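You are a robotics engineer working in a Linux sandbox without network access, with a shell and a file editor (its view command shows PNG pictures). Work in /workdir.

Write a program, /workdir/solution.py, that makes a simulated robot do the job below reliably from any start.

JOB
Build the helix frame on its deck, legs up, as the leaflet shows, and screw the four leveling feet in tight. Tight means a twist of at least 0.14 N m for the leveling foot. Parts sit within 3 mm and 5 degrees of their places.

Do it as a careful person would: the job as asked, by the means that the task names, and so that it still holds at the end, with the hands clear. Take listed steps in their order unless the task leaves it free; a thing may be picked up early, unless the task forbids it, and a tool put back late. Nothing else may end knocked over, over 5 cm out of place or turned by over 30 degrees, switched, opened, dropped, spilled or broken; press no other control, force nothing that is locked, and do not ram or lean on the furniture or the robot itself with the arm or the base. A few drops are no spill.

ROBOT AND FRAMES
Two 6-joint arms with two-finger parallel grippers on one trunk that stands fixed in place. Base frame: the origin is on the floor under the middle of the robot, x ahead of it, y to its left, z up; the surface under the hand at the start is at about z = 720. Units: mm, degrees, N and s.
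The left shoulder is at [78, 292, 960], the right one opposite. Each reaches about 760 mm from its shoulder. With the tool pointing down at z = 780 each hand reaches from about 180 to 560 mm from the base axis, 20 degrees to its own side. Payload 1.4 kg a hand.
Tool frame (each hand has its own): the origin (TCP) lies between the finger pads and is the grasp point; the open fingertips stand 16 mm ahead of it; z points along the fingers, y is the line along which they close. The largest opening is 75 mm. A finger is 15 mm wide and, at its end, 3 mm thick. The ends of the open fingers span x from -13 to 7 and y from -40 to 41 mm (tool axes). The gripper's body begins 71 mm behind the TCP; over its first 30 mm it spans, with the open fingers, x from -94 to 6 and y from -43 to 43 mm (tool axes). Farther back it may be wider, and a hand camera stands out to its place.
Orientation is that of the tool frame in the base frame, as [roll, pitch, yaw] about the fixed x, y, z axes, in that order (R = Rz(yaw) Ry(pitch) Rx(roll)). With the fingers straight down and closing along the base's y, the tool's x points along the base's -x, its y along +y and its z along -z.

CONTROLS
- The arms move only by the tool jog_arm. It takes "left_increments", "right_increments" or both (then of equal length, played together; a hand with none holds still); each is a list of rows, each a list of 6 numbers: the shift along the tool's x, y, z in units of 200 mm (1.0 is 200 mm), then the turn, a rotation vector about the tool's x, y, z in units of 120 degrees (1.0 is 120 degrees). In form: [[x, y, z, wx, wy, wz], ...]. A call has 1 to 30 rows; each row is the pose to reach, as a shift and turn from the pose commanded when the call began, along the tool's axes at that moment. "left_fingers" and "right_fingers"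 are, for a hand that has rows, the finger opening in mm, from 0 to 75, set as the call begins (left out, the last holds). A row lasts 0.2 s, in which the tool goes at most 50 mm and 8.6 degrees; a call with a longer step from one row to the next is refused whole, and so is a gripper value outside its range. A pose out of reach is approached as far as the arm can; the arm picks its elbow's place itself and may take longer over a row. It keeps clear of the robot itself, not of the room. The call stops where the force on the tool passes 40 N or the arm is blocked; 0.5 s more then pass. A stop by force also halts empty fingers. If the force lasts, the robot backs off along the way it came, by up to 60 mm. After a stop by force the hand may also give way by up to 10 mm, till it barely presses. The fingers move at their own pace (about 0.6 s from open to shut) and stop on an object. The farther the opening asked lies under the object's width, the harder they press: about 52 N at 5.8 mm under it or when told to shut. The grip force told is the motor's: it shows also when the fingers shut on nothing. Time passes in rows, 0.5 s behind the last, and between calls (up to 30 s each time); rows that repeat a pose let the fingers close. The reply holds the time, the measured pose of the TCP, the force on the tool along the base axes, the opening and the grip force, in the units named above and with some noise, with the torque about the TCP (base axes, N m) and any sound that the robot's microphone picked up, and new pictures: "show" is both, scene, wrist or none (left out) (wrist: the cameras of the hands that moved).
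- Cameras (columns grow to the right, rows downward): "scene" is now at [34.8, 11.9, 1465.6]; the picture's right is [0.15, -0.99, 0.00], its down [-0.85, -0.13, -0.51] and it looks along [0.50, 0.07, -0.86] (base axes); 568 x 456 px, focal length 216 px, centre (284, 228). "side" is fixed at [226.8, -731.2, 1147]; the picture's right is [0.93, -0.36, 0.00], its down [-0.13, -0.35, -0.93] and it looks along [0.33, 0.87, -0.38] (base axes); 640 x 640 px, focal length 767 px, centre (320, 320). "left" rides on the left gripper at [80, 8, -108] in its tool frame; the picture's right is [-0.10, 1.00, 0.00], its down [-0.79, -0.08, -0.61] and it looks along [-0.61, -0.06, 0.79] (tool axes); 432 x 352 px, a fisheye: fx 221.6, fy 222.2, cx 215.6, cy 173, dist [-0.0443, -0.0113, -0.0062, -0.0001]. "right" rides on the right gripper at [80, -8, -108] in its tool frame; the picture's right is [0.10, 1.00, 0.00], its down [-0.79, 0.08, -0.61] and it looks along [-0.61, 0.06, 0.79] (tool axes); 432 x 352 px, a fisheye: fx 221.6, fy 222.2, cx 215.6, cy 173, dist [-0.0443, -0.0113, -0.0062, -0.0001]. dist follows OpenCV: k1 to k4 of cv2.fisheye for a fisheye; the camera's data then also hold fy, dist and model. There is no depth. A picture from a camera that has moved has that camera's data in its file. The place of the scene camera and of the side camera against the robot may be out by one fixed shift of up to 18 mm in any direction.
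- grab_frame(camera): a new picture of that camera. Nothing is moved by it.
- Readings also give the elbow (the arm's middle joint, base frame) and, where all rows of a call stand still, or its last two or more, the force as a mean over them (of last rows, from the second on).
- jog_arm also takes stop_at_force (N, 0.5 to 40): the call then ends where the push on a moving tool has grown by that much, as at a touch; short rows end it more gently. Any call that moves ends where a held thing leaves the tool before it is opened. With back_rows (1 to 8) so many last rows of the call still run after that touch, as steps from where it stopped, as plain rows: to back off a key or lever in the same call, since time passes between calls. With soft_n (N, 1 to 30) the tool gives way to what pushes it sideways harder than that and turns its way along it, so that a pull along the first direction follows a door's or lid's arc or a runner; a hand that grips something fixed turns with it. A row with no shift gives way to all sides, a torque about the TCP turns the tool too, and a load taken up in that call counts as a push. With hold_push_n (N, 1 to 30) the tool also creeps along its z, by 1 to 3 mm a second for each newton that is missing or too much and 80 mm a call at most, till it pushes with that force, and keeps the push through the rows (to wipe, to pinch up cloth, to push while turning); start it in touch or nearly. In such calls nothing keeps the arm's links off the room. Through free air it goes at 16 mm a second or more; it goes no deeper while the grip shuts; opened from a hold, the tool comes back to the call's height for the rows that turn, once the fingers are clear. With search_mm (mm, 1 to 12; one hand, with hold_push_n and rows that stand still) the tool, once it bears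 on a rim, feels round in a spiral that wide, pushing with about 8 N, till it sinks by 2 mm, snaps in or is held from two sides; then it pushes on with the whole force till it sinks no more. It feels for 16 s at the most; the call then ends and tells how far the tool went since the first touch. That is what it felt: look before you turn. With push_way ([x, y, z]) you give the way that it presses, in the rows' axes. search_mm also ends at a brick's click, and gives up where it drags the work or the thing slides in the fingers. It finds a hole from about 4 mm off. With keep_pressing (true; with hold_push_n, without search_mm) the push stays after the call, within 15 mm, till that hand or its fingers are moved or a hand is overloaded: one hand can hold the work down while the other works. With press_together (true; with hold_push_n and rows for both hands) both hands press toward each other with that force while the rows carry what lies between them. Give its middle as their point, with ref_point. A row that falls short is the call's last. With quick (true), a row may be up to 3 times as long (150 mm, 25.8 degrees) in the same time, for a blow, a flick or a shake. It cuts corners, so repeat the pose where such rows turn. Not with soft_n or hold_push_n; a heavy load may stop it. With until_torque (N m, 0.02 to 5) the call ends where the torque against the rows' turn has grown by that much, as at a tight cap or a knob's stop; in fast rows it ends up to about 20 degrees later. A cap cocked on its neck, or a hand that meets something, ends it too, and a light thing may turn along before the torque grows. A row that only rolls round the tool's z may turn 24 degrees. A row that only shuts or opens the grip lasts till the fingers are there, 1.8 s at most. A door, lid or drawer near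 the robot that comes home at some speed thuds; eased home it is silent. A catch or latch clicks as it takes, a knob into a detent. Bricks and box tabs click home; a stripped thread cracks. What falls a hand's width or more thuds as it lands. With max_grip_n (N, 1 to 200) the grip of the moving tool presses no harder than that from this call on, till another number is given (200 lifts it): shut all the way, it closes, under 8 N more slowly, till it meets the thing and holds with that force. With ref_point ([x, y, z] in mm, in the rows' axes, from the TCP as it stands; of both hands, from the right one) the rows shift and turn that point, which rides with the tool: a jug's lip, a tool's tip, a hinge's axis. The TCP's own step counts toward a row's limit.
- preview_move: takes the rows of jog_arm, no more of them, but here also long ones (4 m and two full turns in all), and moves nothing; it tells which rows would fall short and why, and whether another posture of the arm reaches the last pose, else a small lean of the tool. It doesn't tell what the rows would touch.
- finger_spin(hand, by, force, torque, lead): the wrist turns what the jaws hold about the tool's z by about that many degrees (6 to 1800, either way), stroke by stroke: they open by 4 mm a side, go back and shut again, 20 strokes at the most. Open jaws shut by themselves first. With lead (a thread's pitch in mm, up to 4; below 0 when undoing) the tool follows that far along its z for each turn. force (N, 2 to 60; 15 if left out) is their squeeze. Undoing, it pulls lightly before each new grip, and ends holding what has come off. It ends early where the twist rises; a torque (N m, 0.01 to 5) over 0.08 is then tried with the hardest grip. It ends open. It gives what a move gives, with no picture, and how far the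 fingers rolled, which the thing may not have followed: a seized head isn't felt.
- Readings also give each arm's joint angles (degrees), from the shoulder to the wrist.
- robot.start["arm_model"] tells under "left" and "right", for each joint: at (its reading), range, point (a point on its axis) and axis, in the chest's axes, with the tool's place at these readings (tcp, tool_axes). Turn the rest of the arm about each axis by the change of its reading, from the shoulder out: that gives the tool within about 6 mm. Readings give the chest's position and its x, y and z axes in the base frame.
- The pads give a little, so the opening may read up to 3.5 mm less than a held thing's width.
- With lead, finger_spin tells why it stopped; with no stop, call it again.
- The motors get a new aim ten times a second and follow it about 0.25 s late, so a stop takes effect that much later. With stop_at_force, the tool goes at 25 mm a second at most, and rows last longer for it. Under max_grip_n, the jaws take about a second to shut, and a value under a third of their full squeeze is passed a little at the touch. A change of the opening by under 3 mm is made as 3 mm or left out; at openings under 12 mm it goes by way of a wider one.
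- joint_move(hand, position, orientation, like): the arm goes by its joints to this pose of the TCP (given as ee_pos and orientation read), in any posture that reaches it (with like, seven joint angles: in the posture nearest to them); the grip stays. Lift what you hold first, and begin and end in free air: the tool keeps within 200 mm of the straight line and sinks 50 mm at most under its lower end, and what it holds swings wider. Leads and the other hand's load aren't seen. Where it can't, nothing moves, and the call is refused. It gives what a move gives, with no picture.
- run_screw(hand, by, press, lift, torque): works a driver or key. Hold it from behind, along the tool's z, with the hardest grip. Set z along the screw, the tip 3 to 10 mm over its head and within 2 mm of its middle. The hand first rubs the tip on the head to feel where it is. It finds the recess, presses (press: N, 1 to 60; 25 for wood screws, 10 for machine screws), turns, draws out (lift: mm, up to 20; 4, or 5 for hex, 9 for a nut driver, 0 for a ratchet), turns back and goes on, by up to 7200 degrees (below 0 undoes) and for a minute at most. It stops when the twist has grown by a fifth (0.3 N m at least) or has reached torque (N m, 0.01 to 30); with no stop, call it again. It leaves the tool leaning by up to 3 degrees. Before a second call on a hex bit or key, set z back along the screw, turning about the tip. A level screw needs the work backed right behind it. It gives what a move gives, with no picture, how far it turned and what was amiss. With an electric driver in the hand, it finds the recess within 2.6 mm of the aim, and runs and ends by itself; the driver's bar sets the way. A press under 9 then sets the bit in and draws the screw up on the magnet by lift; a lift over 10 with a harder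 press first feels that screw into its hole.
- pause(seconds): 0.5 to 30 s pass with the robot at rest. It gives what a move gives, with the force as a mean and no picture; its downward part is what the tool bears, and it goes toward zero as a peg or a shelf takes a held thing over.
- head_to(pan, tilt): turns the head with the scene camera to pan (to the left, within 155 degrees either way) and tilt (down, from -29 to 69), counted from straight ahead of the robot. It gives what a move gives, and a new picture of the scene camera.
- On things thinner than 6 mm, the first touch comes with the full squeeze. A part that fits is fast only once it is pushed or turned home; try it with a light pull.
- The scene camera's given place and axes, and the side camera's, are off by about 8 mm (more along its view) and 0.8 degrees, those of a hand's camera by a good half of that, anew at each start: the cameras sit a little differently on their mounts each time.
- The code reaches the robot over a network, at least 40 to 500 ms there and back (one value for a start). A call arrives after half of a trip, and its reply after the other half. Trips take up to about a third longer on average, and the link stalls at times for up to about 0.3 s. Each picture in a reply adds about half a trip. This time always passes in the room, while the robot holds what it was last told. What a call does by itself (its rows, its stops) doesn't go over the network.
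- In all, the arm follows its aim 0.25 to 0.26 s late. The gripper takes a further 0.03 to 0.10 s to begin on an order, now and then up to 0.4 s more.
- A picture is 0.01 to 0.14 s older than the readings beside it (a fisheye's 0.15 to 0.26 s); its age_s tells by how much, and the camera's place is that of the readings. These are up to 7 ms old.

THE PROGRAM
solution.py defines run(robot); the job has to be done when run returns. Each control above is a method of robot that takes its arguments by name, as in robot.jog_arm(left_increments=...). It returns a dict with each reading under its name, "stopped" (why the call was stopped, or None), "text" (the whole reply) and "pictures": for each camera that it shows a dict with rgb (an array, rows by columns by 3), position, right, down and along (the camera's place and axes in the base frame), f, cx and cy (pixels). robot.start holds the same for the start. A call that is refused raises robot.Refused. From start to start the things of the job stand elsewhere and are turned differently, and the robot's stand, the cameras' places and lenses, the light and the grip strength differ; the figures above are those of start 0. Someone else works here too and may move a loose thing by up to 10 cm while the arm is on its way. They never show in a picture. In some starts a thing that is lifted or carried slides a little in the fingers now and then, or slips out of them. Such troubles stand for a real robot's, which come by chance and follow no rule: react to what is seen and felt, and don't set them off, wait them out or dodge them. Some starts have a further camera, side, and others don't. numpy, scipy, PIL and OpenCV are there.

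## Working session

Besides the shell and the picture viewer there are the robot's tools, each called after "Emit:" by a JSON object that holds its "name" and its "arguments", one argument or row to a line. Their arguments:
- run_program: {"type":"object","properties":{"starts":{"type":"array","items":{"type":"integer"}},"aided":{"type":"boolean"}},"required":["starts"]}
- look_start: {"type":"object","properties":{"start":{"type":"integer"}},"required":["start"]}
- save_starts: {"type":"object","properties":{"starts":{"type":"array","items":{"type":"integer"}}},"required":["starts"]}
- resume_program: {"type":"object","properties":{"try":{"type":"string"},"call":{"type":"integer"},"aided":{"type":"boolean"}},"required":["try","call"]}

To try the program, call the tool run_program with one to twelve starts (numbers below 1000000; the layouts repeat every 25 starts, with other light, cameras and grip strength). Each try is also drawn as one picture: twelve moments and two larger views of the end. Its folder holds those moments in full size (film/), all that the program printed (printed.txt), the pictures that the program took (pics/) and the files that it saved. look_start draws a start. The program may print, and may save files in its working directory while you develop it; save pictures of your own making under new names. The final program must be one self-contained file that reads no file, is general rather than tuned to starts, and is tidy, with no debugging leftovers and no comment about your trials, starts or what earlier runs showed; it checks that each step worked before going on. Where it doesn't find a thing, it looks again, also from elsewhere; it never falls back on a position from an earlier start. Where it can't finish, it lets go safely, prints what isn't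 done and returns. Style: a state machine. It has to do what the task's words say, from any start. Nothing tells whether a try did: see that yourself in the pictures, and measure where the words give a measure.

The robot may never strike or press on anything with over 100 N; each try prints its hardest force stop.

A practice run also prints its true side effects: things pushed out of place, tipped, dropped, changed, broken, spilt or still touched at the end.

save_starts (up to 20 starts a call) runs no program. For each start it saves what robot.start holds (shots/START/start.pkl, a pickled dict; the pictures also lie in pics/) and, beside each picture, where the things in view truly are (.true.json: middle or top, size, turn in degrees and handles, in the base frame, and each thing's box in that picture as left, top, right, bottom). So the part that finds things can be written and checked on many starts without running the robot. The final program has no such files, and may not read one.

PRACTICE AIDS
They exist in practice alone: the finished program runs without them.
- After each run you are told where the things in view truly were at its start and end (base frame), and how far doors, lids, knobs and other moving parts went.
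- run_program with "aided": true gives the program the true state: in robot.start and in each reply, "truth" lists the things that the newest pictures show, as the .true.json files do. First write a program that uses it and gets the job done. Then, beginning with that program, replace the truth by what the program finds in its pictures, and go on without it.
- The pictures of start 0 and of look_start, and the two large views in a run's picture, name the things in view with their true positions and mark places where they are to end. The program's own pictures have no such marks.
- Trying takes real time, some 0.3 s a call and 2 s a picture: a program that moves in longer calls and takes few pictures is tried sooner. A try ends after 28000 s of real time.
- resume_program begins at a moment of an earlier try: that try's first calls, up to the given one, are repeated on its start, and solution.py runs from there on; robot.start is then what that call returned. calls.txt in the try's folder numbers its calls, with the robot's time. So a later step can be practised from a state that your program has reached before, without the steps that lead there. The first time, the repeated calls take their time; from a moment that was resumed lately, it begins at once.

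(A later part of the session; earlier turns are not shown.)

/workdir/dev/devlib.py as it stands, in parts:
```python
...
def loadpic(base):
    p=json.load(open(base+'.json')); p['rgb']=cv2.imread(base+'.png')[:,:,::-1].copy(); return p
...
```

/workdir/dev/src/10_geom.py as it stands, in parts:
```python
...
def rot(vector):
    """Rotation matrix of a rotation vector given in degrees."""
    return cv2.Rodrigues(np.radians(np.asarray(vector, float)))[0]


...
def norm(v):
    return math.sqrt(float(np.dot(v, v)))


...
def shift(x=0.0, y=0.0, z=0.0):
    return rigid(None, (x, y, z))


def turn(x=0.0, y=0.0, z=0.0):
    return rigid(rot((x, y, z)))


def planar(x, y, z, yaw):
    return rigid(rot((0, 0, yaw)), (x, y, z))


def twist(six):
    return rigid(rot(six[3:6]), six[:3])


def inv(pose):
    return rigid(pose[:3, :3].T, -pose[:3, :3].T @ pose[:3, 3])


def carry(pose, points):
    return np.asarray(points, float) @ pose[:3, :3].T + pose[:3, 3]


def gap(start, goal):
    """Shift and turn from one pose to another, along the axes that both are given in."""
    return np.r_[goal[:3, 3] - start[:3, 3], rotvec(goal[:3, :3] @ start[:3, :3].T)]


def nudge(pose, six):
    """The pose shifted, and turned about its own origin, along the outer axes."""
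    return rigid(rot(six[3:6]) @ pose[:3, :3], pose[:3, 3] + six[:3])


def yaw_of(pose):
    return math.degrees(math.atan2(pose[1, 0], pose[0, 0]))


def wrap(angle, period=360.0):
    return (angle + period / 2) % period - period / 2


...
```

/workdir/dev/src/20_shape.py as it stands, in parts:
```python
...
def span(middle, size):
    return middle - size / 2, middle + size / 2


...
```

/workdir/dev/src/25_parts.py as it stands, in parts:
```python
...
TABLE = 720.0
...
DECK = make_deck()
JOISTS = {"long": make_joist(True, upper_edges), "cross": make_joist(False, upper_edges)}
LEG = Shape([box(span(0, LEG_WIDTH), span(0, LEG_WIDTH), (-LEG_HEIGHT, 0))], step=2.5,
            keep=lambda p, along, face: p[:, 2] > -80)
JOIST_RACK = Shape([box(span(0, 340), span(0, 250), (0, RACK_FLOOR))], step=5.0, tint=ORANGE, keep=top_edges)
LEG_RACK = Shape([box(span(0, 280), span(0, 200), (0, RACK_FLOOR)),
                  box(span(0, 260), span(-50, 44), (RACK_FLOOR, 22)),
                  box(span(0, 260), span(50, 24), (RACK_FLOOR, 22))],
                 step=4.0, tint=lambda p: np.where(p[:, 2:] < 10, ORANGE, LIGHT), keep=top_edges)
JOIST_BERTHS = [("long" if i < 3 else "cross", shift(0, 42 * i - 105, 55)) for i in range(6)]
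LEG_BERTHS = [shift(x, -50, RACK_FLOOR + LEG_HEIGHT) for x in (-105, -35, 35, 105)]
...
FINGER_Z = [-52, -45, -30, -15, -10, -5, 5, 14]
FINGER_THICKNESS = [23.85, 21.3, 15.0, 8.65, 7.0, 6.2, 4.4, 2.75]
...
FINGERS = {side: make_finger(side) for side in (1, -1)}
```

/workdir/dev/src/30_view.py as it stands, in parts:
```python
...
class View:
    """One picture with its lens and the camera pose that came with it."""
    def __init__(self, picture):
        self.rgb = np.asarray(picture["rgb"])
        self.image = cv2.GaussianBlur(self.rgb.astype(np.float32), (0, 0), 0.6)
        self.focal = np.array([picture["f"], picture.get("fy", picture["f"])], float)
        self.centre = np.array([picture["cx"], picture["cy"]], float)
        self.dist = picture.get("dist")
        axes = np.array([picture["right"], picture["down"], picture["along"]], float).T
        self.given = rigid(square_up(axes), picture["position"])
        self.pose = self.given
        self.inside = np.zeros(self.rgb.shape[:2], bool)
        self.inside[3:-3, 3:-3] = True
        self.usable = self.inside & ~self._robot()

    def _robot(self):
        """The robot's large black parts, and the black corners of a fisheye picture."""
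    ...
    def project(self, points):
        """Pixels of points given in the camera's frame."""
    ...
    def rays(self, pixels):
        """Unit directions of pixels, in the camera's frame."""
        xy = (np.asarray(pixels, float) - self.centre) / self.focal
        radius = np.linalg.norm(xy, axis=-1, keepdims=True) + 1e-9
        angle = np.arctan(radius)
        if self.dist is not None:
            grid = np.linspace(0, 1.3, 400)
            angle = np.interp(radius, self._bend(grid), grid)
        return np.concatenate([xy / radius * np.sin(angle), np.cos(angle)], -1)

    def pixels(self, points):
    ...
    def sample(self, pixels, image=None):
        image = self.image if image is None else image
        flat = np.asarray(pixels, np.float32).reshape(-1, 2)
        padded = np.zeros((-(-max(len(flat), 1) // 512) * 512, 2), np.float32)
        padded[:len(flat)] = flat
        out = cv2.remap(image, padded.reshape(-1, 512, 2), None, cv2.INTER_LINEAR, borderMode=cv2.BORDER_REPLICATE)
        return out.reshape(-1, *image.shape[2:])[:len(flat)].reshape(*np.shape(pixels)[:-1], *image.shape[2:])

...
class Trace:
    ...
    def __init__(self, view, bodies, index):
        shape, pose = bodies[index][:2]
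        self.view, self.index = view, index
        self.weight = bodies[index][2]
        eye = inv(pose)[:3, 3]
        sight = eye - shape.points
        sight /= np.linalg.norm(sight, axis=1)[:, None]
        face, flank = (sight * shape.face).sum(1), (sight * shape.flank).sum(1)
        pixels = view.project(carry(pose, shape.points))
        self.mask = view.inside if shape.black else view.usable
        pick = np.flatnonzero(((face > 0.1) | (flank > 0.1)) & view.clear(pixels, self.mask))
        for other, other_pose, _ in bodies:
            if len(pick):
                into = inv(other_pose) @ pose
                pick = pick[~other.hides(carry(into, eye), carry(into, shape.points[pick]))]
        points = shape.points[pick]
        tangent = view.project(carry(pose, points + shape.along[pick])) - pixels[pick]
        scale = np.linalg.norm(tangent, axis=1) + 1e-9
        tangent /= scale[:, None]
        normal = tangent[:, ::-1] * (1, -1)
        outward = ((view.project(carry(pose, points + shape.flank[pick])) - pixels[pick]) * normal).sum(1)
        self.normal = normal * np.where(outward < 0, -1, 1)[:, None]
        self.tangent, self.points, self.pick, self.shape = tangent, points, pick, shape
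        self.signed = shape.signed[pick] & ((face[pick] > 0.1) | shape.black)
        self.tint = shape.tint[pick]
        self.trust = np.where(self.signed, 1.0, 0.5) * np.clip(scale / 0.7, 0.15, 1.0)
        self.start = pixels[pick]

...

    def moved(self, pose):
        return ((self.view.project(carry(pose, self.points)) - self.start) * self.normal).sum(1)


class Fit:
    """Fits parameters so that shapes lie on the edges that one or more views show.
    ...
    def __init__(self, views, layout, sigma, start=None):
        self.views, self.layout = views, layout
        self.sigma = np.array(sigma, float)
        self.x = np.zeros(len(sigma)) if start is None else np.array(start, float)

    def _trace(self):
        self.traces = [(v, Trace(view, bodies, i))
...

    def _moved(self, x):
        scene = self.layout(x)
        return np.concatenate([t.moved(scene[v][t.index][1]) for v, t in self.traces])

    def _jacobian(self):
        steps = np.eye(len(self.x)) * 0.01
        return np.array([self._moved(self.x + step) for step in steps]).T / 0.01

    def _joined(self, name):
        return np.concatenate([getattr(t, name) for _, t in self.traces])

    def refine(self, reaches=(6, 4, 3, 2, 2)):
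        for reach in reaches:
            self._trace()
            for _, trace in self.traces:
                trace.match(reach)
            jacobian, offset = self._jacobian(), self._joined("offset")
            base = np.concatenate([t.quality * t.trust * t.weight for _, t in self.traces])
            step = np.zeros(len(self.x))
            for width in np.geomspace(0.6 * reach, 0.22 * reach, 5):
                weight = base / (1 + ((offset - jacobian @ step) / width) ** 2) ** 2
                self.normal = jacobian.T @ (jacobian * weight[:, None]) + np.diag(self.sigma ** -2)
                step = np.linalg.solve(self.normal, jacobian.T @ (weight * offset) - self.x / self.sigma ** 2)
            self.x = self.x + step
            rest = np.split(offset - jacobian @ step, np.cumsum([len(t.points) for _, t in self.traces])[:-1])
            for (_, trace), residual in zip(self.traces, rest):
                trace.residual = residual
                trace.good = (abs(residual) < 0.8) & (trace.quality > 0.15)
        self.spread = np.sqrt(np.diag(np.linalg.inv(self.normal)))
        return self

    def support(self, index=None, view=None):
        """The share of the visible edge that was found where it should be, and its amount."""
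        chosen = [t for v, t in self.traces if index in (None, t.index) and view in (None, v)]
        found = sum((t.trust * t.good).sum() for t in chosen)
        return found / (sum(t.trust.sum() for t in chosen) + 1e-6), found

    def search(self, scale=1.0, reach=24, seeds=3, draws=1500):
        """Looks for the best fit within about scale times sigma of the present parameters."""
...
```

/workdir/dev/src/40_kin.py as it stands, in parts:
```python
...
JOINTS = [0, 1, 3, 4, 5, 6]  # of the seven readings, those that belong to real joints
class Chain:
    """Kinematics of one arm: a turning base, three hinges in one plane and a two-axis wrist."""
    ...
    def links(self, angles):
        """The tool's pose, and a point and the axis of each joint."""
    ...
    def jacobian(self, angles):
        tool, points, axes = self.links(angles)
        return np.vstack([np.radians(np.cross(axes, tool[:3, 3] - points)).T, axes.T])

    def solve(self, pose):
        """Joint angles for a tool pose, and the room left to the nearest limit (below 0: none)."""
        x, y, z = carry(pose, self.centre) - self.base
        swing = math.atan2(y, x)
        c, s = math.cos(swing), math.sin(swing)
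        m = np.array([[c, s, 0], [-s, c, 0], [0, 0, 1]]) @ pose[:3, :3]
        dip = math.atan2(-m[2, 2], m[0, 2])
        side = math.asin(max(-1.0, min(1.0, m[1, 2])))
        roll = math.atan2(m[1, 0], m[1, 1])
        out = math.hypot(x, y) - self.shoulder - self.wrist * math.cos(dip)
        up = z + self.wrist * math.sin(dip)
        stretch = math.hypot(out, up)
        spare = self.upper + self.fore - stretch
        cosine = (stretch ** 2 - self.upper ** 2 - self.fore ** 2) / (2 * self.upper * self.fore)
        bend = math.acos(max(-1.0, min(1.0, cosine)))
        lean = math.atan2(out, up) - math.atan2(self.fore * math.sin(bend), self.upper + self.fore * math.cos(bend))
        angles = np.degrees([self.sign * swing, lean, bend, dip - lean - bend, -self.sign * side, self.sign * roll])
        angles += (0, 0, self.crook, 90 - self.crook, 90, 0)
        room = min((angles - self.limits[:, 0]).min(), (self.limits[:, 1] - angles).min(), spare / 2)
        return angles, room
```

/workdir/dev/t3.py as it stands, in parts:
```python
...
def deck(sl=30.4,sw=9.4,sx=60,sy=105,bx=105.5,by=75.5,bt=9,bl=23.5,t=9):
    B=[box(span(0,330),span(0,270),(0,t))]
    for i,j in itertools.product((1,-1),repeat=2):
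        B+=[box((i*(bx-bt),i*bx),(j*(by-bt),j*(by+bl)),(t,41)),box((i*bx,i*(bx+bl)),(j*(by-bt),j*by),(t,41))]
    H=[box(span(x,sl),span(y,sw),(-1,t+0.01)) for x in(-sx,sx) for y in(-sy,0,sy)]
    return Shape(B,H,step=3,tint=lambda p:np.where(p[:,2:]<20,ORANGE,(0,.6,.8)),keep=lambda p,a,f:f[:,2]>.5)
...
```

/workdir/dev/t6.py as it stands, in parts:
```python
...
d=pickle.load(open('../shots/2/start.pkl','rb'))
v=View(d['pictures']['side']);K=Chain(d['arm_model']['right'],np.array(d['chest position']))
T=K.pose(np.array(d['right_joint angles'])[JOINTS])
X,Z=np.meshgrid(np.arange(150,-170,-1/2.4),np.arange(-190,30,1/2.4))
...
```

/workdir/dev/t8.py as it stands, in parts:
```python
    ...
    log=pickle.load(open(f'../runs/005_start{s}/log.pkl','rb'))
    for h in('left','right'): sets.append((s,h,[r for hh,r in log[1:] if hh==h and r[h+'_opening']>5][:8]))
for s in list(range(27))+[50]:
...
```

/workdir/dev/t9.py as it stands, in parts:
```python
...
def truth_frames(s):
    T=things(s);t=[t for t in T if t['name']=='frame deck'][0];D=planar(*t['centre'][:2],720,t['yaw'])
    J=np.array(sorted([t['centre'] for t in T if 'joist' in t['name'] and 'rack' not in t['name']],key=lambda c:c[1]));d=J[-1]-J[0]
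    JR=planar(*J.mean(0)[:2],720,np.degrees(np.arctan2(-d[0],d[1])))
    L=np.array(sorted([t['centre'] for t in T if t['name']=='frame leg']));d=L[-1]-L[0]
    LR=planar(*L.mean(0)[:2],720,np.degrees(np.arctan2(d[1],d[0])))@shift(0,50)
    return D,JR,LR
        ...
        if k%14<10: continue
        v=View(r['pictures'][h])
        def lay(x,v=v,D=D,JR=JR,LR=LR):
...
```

View /tmp/a.png

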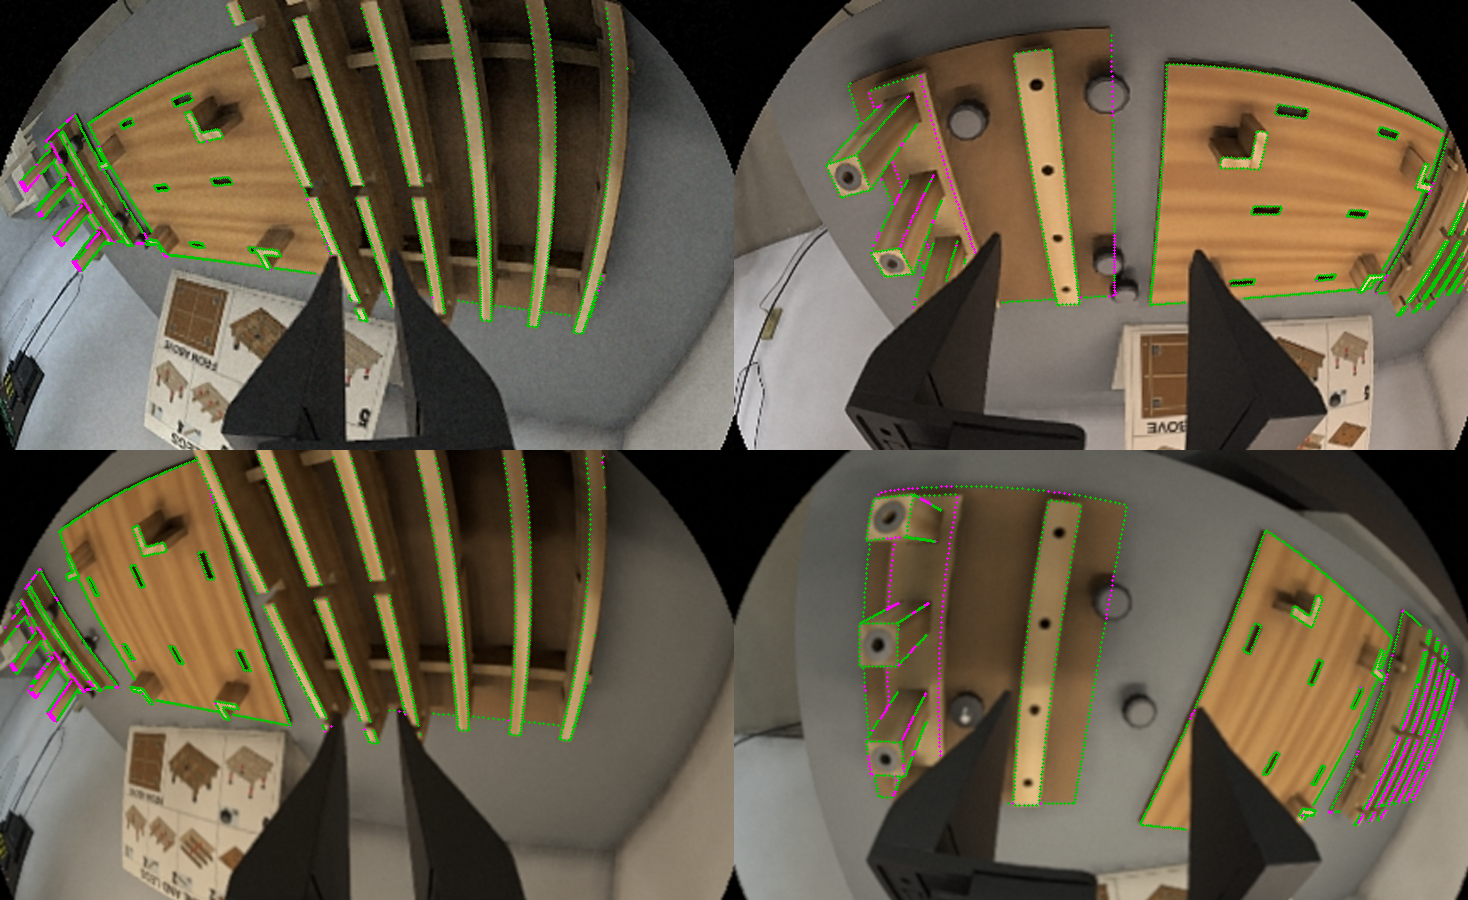

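```bash
cd /workdir/dev; df -h /workdir | tail -1; cat > t10.py <<'EOF'
from devlib import *
d=pickle.load(open('../shots/0/start.pkl','rb'));K=Chain(d['arm_model']['left'],np.array(d['chest position']))
log=pickle.load(open('../runs/004_start0/log.pkl','rb'))
E=[];TAU=[]
for h,T,r in log:
    if h!='left':continue
    q=np.array(r['left_joint angles'])[JOINTS];J=K.jacobian(q)
    tau=np.degrees(J[:3]).T@r['left_contact_force']/1000+J[3:].T@r['left_torque']
    E.append(np.radians(q-K.solve(T)[0]));TAU.append(tau)
E=np.array(E);TAU=np.array(TAU)
for j in range(6): print(j,np.polyfit(E[:,j],TAU[:,j],1),np.corrcoef(E[:,j],TAU[:,j])[0,1])
EOF
python3 t10.py
python3 - <<'EOF'
s=open('/workdir/dev/src/25_parts.py').read()
s=s.replace("span(-50, 44)","span(-50, 50)")
s+='''

def make_hand_points():
    """Points on the surface of one finger (pad at y = 0, outer side toward +y) and of the body."""
    z = np.array([16, 12, 7, 2, -4, -10, -17, -24, -31, -38, -44, -50, -60, -70])
    back = np.interp(z, [-70, -60, -48, -42, -30, -16, 6, 16], [-55, -102, -102, -80, -55, -33, -15, -8])
    thick = np.interp(z, FINGER_Z, FINGER_THICKNESS)
    finger = [(x, y, h) for h, b, t in zip(z, back, thick)
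              for x in np.linspace(7, b, 2 + int((7 - b) / 10)) for y in np.linspace(0, t, 2 + int(t / 10))]
    body = [(x, y, h) for x in np.linspace(-94, 6, 6) for y in np.linspace(-46, 46, 6) for h in (-71, -100)]
    camera = [(x, y, h) for x in (72, 90, 108) for y in (-24, 0, 24) for h in (-98, -132)]
    stalk = [(x, 0, -116) for x in (10, 30, 50)]
    wrist = [(-44 + 32 * math.cos(a), 32 * math.sin(a), h) for a in np.arange(8) * math.pi / 4
             for h in (-125, -155, -190)]
    return np.array(finger, float), np.array(body + camera + stalk + wrist, float)


FINGER_POINTS, BODY_POINTS = make_hand_points()


def hand_points(opening):
    finger = FINGER_POINTS + (0, opening / 2, 0)
    return np.vstack([finger, finger * (1, -1, 1), BODY_POINTS])


def mask_hand(view, tool, opening):
    """Takes the hand that carries the camera out of the usable part of its picture."""
    mask = np.zeros(view.usable.shape, np.uint8)
    finger = FINGER_POINTS + (0, opening / 2, 0)
    body = np.array([(x, y, z) for x in (8, -94) for y in np.linspace(-52, 52, 5) for z in (-64, -150)])
    for points in (finger, finger * (1, -1, 1), body):
        pixels = view.pixels(carry(tool, points))
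        cv2.fillConvexPoly(mask, cv2.convexHull(np.rint(pixels).astype(np.int32)), 1)
    view.usable &= cv2.dilate(mask, np.ones((5, 5), np.uint8)) == 0
'''
open('/workdir/dev/src/25_parts.py','w').write(s)
s=open('/workdir/dev/src/30_view.py').read()
s=s.replace('''        self.usable = self.inside & ~self._robot()
''','''        if self.dist is not None:
            rows, columns = np.indices(self.inside.shape)
            self.inside &= np.hypot(columns - self.centre[0], rows - self.centre[1]) < 0.95 * self.focal[0]
        self.usable = self.inside & ~self._robot()
''')
s=s.replace('''    def moved(self, pose):
        return ((self.view.project(carry(pose, self.points)) - self.start) * self.normal).sum(1)
''','''    def sensitivity(self):
        """Pixels that each point moves along its normal as the shape shifts and turns (mm, degrees)."""
        seen = carry(self.pose, self.points)
        slope = np.array([((self.view.project(seen + 0.01 * axis) - self.start) * self.normal).sum(1) / 0.01
                          for axis in np.eye(3)]).T
        return np.hstack([slope, np.radians(np.cross(seen - self.pose[:3, 3], slope))])
''')
s=s.replace("self.view, self.index = view, index\n","self.view, self.index, self.pose = view, index, pose\n")
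s=s.replace('''    def _moved(self, x):
        scene = self.layout(x)
        return np.concatenate([t.moved(scene[v][t.index][1]) for v, t in self.traces])

    def _jacobian(self):
        steps = np.eye(len(self.x)) * 0.01
        return np.array([self._moved(self.x + step) for step in steps]).T / 0.01
''','''    def _jacobian(self):
        if self.motions is None:
            scenes = [self.layout(self.x + step) for step in np.eye(len(self.x)) * 0.01]
            self.motions = [np.array([gap(t.pose, scene[v][t.index][1]) for scene in scenes]).T / 0.01
                            for v, t in self.traces]
        return np.vstack([t.sensitivity() @ motion for (_, t), motion in zip(self.traces, self.motions)])
''')
s=s.replace('''        self.x = np.zeros(len(sigma)) if start is None else np.array(start, float)
''','''        self.x = np.zeros(len(sigma)) if start is None else np.array(start, float)
        self.motions = None
''')
s=s.replace('''    def refine(self, reaches=(6, 4, 3, 2, 2)):
        for reach in reaches:''','''    def refine(self, reaches=(6, 4, 3, 2, 2)):
        self.motions = None
        for reach in reaches:''')
s=s.replace('''        for other, other_pose, _ in bodies:
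            if len(pick):
''','''        for other, other_pose, _ in bodies:
            if len(pick) and not shape.black:
''')
open('/workdir/dev/src/30_view.py','w').write(s)
s=open('/workdir/dev/src/40_kin.py').read()
s=s.replace('''    def solve(self, pose):''','''    def weight(self, angles):
        """Roughly the torque, in N m, that the arm's own weight puts on each joint."""
        tool, points, axes = self.links(angles)
        centres = np.array([points[0], (points[1] + points[2]) / 2, (points[2] + points[3]) / 2,
                            (points[3] + points[4]) / 2, points[5], carry(tool, (-44, 0, -85))])
        mass = np.triu(np.tile([0, 1.5, 1.0, 0.45, 0.4, 0.6], (6, 1)))
        lever = mass @ centres - mass.sum(1)[:, None] * points
        return 9.81e-3 * (lever[:, 0] * axes[:, 1] - lever[:, 1] * axes[:, 0])

    def solve(self, pose):''')
open('/workdir/dev/src/40_kin.py','w').write(s)
EOF
cat > src/50_world.py <<'EOF'
# ---------------------------------------------------------------- what is known about the scene

HANDS = ("left", "right")
BASES = ("deck", "joist rack", "leg rack")
SAG = np.array([0, 0.08, 0.05, 0.7, 0.3, 0.3])  # degrees that each joint yields per N m, unseen by its motor
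PLAY = np.array([0.9, 0.9, 0.9, 0.25, 0.25, 0.25])  # error of the tool's pose that is new at each place
DOUBTS = {
    **{(hand, key): sigma for hand in HANDS for key, sigma in (
        ("zero", [1.0, 1.2, 1.2, 2.4, 1.8, 1.8]), ("sag", [0, 0.08, 0.15, 0.3, 0.3, 0.3]), ("base", [10, 6, 4]),
        ("mount", [4, 4, 4.5, 0.3, 0.3, 0.3]), ("play", PLAY))},
    "scene": [8, 8, 8, 0.6, 0.6, 0.6],
    **{base: [0, 0, 0] for base in BASES},
}


class Item:
    """A shape with its pose in a parent frame: the deck, a rack or a hand."""

    def __init__(self, kind, shape, parent, pose):
        self.kind, self.shape, self.parent, self.pose = kind, shape, parent, pose
        self.traced = True


class World:
    """A Kalman filter over the arms' errors, the cameras' mounts and the places of deck and racks."""

    def __init__(self, start):
        ends = np.cumsum([len(sigma) for sigma in DOUBTS.values()])
        self.slots = {key: slice(end - len(sigma), end) for (key, sigma), end in zip(DOUBTS.items(), ends)}
        self.mean = np.zeros(ends[-1])
        self.cov = np.diag(np.concatenate(list(DOUBTS.values())) ** 2)
        self.chains = {hand: Chain(start["arm_model"][hand], np.array(start["chest position"])) for hand in HANDS}
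        self.angles, self.openings, self.items = {}, {}, []
        self.read(start)
        self.mounts = {hand: inv(self.chains[hand].pose(self.angles[hand])) @ View(start["pictures"][hand]).given
                       for hand in HANDS}
        self.scene_camera = View(start["pictures"]["scene"]).given

    def read(self, reply):
        for hand in HANDS:
            angles = np.array(reply[hand + "_joint angles"])[JOINTS]
            kept = math.exp(-norm(angles - self.angles.get(hand, angles)) / 15)
            at = self.slots[hand, "play"]
            self.mean[at] *= kept
            self.cov[at] *= kept
            self.cov[:, at] *= kept
            self.cov[at, at] += np.diag(PLAY ** 2 * (1.03 - kept ** 2))
            self.angles[hand], self.openings[hand] = angles, reply[hand + "_opening"]

    def place(self, base, pose, sigma=(10, 10, 2)):
        at = self.slots[base]
        self.mean[at] = pose[0, 3], pose[1, 3], yaw_of(pose)
        self.cov[at] = self.cov[:, at] = 0
        self.loosen(base, sigma)

    def loosen(self, base, sigma):
        self.cov[self.slots[base], self.slots[base]] += np.diag(np.square(sigma, dtype=float))

    def _bent(self, hand, angles, state):
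        sag = (SAG + state[self.slots[hand, "sag"]]) * self.chains[hand].weight(angles)
        return state[self.slots[hand, "zero"]] + sag

    def _offset(self, hand, state):
        return state[self.slots[hand, "play"]] + np.r_[state[self.slots[hand, "base"]], 0, 0, 0]

    def tool(self, hand, angles=None, state=None):
        """The true pose of the tool at these readings."""
        angles = self.angles[hand] if angles is None else angles
        state = self.mean if state is None else state
        return nudge(self.chains[hand].pose(angles + self._bent(hand, angles, state)), self._offset(hand, state))

    def readings(self, hand, pose):
        """The joint readings at which the tool truly has this pose, and the room left to their limits."""
        chain = self.chains[hand]
        angles, room = chain.solve(nudge(pose, -self._offset(hand, self.mean)))
        angles = angles - self._bent(hand, angles, self.mean)
        ends = min((angles - chain.limits[:, 0]).min(), (chain.limits[:, 1] - angles).min())
        return angles, min(room, ends, angles[2] - chain.crook - 8)

    def frame(self, name, state=None):
        state = self.mean if state is None else state
        if name in HANDS:
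            return self.tool(name, state=state)
        if name in BASES:
            x, y, yaw = state[self.slots[name]]
            return planar(x, y, TABLE, yaw)
        if name == "scene camera":
            return nudge(self.scene_camera, state[self.slots["scene"]])
        if name == "table":
            return shift(z=TABLE)
        hand = name.split()[0]
        return self.tool(hand, state=state) @ nudge(self.mounts[hand], state[self.slots[hand, "mount"]])

    def pose(self, item):
        return self.frame(item.parent) @ item.pose

    def attach(self, item, parent):
        item.pose, item.parent = inv(self.frame(parent)) @ self.pose(item), parent

    def view(self, reply, camera):
        view = View(reply["pictures"][camera])
        view.camera = camera
        view.pose = self.frame(camera + " camera")
        if camera in HANDS:
            mask_hand(view, self.frame(camera), self.openings[camera])
        return view

    def _sensitivity(self, names):
        """How the named frames shift and turn with the state."""
        blocks = []
        for name in names:
            block, pose, owner = np.zeros((6, len(self.mean))), self.frame(name), name.replace(" camera", "")
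            for key, at in self.slots.items():
                if owner in (key, key[0]):
                    for i in range(at.start, at.stop):
                        state = self.mean.copy()
                        state[i] += 0.01
                        block[:, i] = gap(pose, self.frame(name, state)) / 0.01
            blocks.append(block)
        return np.vstack(blocks)

    def _cast(self, view, free):
        """The items that matter in a view, each with the weight of its edges."""
        cast = []
        for item in self.items:
            points = carry(self.pose(item), item.shape.points[::7])
            distance = np.linalg.norm(points - view.pose[:3, 3], axis=1)
            if item in free or view.clear(view.pixels(points), view.inside).any():
                near = view.camera == "scene" or distance.min() < 330
                weight = 1.0 if item in free or item.parent == "deck" else 0.5 * near
                cast.append((item, weight * (item in free or item.traced)))
        holding = any(item.parent == view.camera for item in self.items)
        if view.camera in HANDS and not holding and self.openings[view.camera] > 15:
            cast += [(Item("finger", FINGERS[side], view.camera, shift(y=side * self.openings[view.camera] / 2)), 0.3)
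                     for side in FINGERS]
        return cast

    def observe(self, views, free=None, wide=False):
        """Fits all that the views show. free maps items to how far their own poses may be off.

        Returns the fit, with share[item] and amount[item]; the estimate changes only if it is sound.
        """
        free = free or {}
        casts = [self._cast(view, free) for view in views]
        names = sorted({view.camera + " camera" for view in views} | {i.parent for cast in casts for i, _ in cast})
        poses = [self.frame(name) for name in names]
        link = self._sensitivity(names)
        variance, modes = np.linalg.eigh(link @ self.cov @ link.T)
        modes, variance = modes[:, variance > 1e-5], variance[variance > 1e-5]
        count, root = len(variance), modes * np.sqrt(variance)

        def own_pose(item, x):
            if item not in free:
                return item.pose
            at = count + 6 * list(free).index(item)
            return item.pose @ twist(x[at:at + 6] * free[item])

        def layout(x):
            frames = dict(zip(names, map(nudge, poses, (root @ x[:count]).reshape(-1, 6))))
            eyes = [inv(frames[view.camera + " camera"]) for view in views]
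            return [[(item.shape, eye @ frames[item.parent] @ own_pose(item, x), weight) for item, weight in cast]
                    for eye, cast in zip(eyes, casts)]

        fit = Fit(views, layout, np.ones(count + 6 * len(free)))
        if wide or fit.refine().support()[0] < 0.75:
            fit.x[:] = 0
            fit.search(1.3, 30 if wide else 16)
        fit.sound = fit.support()[0] > 0.55 and fit.support()[1] > 60
        fit.share, fit.amount = {}, {}
        for item in self.items:
            traces = [t for v, t in fit.traces if casts[v][t.index][0] is item]
            fit.amount[item] = sum((t.trust * t.good).sum() for t in traces)
            fit.share[item] = fit.amount[item] / (sum(t.trust.sum() for t in traces) + 1e-6)
        if fit.sound:
            gain = self.cov @ link.T @ modes / np.sqrt(variance)
            self.mean += gain @ fit.x[:count]
            self.cov += gain @ (np.linalg.inv(fit.normal)[:count, :count] - np.eye(count)) @ gain.T
            for item, pose in [(item, own_pose(item, fit.x)) for item in free]:
                item.pose = pose
            for view in views:
                view.pose = self.frame(view.camera + " camera")
        return fit
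EOF
cat > src/55_survey.py <<'EOF'
# ---------------------------------------------------------------- finding things in the scene picture

CELL = 4.0
GRID = np.stack(np.meshgrid(np.arange(120, 900, CELL), np.arange(-720, 720, CELL), indexing="ij"), -1)
OUTLINES = {"deck": (330, 270), "joist rack": (340, 250), "leg rack": (280, 200)}


def top_view(view, z):
    """The picture as from straight above the level z, with grey things made grey."""
    pixels = view.pixels(np.dstack([GRID, np.full(GRID.shape[:2], z)]))
    image = view.sample(pixels) + 1.0
    middle = image[(abs(GRID[..., 0] - 620) < 270) & (abs(GRID[..., 1]) < 420)]
    middle = middle[middle.sum(1) > 0.6 * np.median(middle.sum(1))]
    warmth = middle[:, 0] / middle[:, 2]
    return image / np.median(middle[warmth < np.percentile(warmth, 45)], axis=0), view.clear(pixels)


def woodiness(image):
    return np.clip(((image[..., 0] - image[..., 2]) / image.sum(2) - 0.05) / 0.07, 0, 1).astype(np.float32)


def rectangles(wood, size, count):
    """The poses at which a rectangle of this size best covers wood and little of what is round it."""
    offsets = np.stack(np.meshgrid(*[np.arange(-58, 59) * CELL] * 2, indexing="ij"), -1)
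    yaws, scores = np.arange(-90, 90, 5), []
    for yaw in yaws:
        outside = (abs(offsets @ rot((0, 0, yaw))[:2, :2]) - np.array(size) / 2).max(2)
        inner, ring = outside < 0, (outside >= 0) & (outside < 14)
        kernel = (inner / inner.sum() - 0.7 * ring / ring.sum()).astype(np.float32)
        scores.append(cv2.filter2D(wood, -1, kernel, borderType=cv2.BORDER_CONSTANT))
    scores, found = np.array(scores), []
    for _ in range(count):
        k, i, j = np.unravel_index(scores.argmax(), scores.shape)
        found.append(planar(*GRID[i, j], TABLE, yaws[k]))
        scores[np.ix_(abs(wrap(yaws - yaws[k], 180)) < 25, abs(GRID[:, 0, 0] - GRID[i, j, 0]) < 35,
                      abs(GRID[0, :, 1] - GRID[i, j, 1]) < 35)] = -1
    return found


def locate(view, base, items):
    """The pose of the deck or a rack that carries these items, and how well it fits."""
    image, _ = top_view(view, TABLE + 12)
    eye, best = inv(view.pose), (0.0, None)
    for guess in rectangles(woodiness(image), OUTLINES[base], 9):
        for start in (guess, guess @ turn(z=180))[:1 if base == "deck" else 2]:
            def place(x):
                return start @ planar(x[0], x[1], x[2], x[3])

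            def layout(x):
                return [[(item.shape, eye @ place(x) @ item.pose, 1.0) for item in items]]

            fit = Fit([view], layout, [14, 14, 4, 3]).search(reach=14, seeds=2, draws=600)
            share, amount = fit.support()
            inner = [t.good.mean() for _, t in fit.traces if len(t.good) > 20]
            score = min(share, np.mean(inner or [0])) * min(1.0, amount / 60)
            if score > best[0]:
                best = score, place(fit.x)
    return best[1], best[0]


def table_edge(view, deck):
    """How far ahead of the robot the table begins, in front of the deck."""
    image, clear = top_view(view, TABLE)
    corners = carry(deck, [(x, y, 0) for x in (-165, 165) for y in (-135, 135)])
    near = int((corners[:, 0].min() - 14 - GRID[0, 0, 0]) / CELL)
    columns = abs(GRID[0, :, 1] - deck[1, 3]) < 110
    strip = np.median(image[near::-1, columns], axis=1)
    level = np.median(strip[:3], axis=0)
    other = (abs(np.log(strip / level)).max(1) > 0.3) | ~clear[near::-1, columns].any(1)
    return GRID[near, 0, 0] - CELL * (other.argmax() if other.any() else near) + CELL / 2
EOF
cat > t11.py <<'EOF'
from t9 import *
import time
def kit():
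    return {'deck':[Item('deck',DECK,'deck',np.eye(4))],
     'joist rack':[Item('rack',JOIST_RACK,'joist rack',np.eye(4))]+[Item(k,JOISTS[k],'joist rack',b) for k,b in JOIST_BERTHS],
     'leg rack':[Item('rack',LEG_RACK,'leg rack',np.eye(4))]+[Item('leg',LEG,'leg rack',b) for b in LEG_BERTHS]}
if __name__=='__main__':
  for s in list(range(25)):
    v=View(loadpic(f'../shots/{s}/pics/000_scene'));t0=time.time();o=f'{s} '
    for (b,items),T in zip(kit().items(),truth_frames(s)):
        P,sc=locate(v,b,items);e=gap(T,P);o+=f'{e[0]:4.0f}{e[1]:4.0f}{wrap(e[5],180 if b=="deck" else 360):5.0f} ({sc:.2f}) |'
        if b=='deck':ed=table_edge(v,P)
    print(o,'edge %.0f'%ed,'t%.0f'%(time.time()-t0))
EOF
python3 t11.py
```

```text
/dev/vda        252G  1.6G   80G   2% /
0 [20.4  -0.01] 0.2996938773869592
1 [-14.84   0.16] -0.4384044195377829
2 [44.42 -0.13] 0.6832194775990508
3 [-48.18   0.02] -0.6229116973775787
4 [-5.32  0.01] -0.06954318647763119
5 [ 4.18 -0.  ] 0.403006244295257
0   -0   4   -0 (0.77) |   2  -3   -0 (0.72) |  15 652   -3 (0.45) | edge 266 t5
1   16  -0    1 (1.00) |  15   2    1 (0.99) |  22  -3    1 (0.90) | edge 334 t5
2   -2  16   -0 (0.99) |   0  14   -0 (0.96) |  -6  19   -1 (0.83) | edge 190 t5
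3   11 -24   -1 (1.00) |  15 -24   -0 (0.98) |  12 -26   -0 (0.85) | edge 326 t5
4   13 -25   -0 (0.98) |  17 -25   -0 (0.98) |  13 -25   -1 (0.85) | edge 214 t5
5  -16 -11    0 (1.00) | -14  -9    0 (0.99) | -14 -11    0 (0.87) | edge 298 t5
6   -6  10   -0 (0.98) |  -5   7   -0 (0.95) | -20 611 -177 (0.38) | edge 210 t5
7    2   4   -0 (0.99) |   4   5    0 (1.00) |  27 599  179 (0.39) | edge 270 t5
8   -6   2    0 (1.00) |  -6   1    0 (0.85) |  -6   2   -0 (0.80) | edge 190 t4
9   26   2   -0 (0.99) |  85-337 -170 (0.35) |  27   1   -1 (0.84) | edge 246 t4
10    4  -6    0 (1.00) |   2  -5    0 (0.97) |   6  -6   -0 (0.92) | edge 202 t5
11  -12   5   -0 (1.00) |  -9   6   -0 (0.99) | -11   3   -0 (0.74) | edge 206 t5
12  -16  18   -0 (1.00) | -14  19    0 (0.99) | -16  18    0 (0.86) | edge 250 t5
13    7   8    1 (0.88) |   6  10    1 (0.87) |  12   6    1 (0.86) | edge 246 t5
14    2   9    1 (1.00) |  28-302  -93 (0.43) |  10   5    1 (0.78) | edge 274 t5
15   10   1    1 (1.00) |   7   3    1 (0.98) |  15   1    1 (0.84) | edge 326 t5
16  -22  -3   -0 (0.99) | -18  -5   -1 (0.94) | -25  -1   -0 (0.87) | edge 242 t5
17    1   7   -1 (1.00) |   6   8   -0 (1.00) |  -1   9   -1 (0.80) | edge 270 t5
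18    6  -0    0 (1.00) |   5  -0    1 (0.89) |   6   0   -0 (0.82) | edge 206 t5
19  -18   8    0 (0.99) | -17   7   -0 (1.00) | -19  10    0 (0.87) | edge 246 t5
20   -6 -12   -1 (1.00) |  -3 -11   -0 (0.99) |  -7 -10   -0 (0.88) | edge 358 t5
21  -10   3    0 (0.97) | -13   3    1 (0.92) |  -6   3    0 (0.89) | edge 182 t5
22   -3  -6   -0 (0.99) |   4-687 -178 (0.35) |  -6   0   -1 (0.73) | edge 262 t4
23    2   9   -0 (1.00) |   9-329   82 (0.44) |  -0   8   -0 (0.89) | edge 218 t5
24    9   5    1 (0.99) |   7   5    1 (0.94) |  11   7    0 (0.90) | edge 274 t5
```

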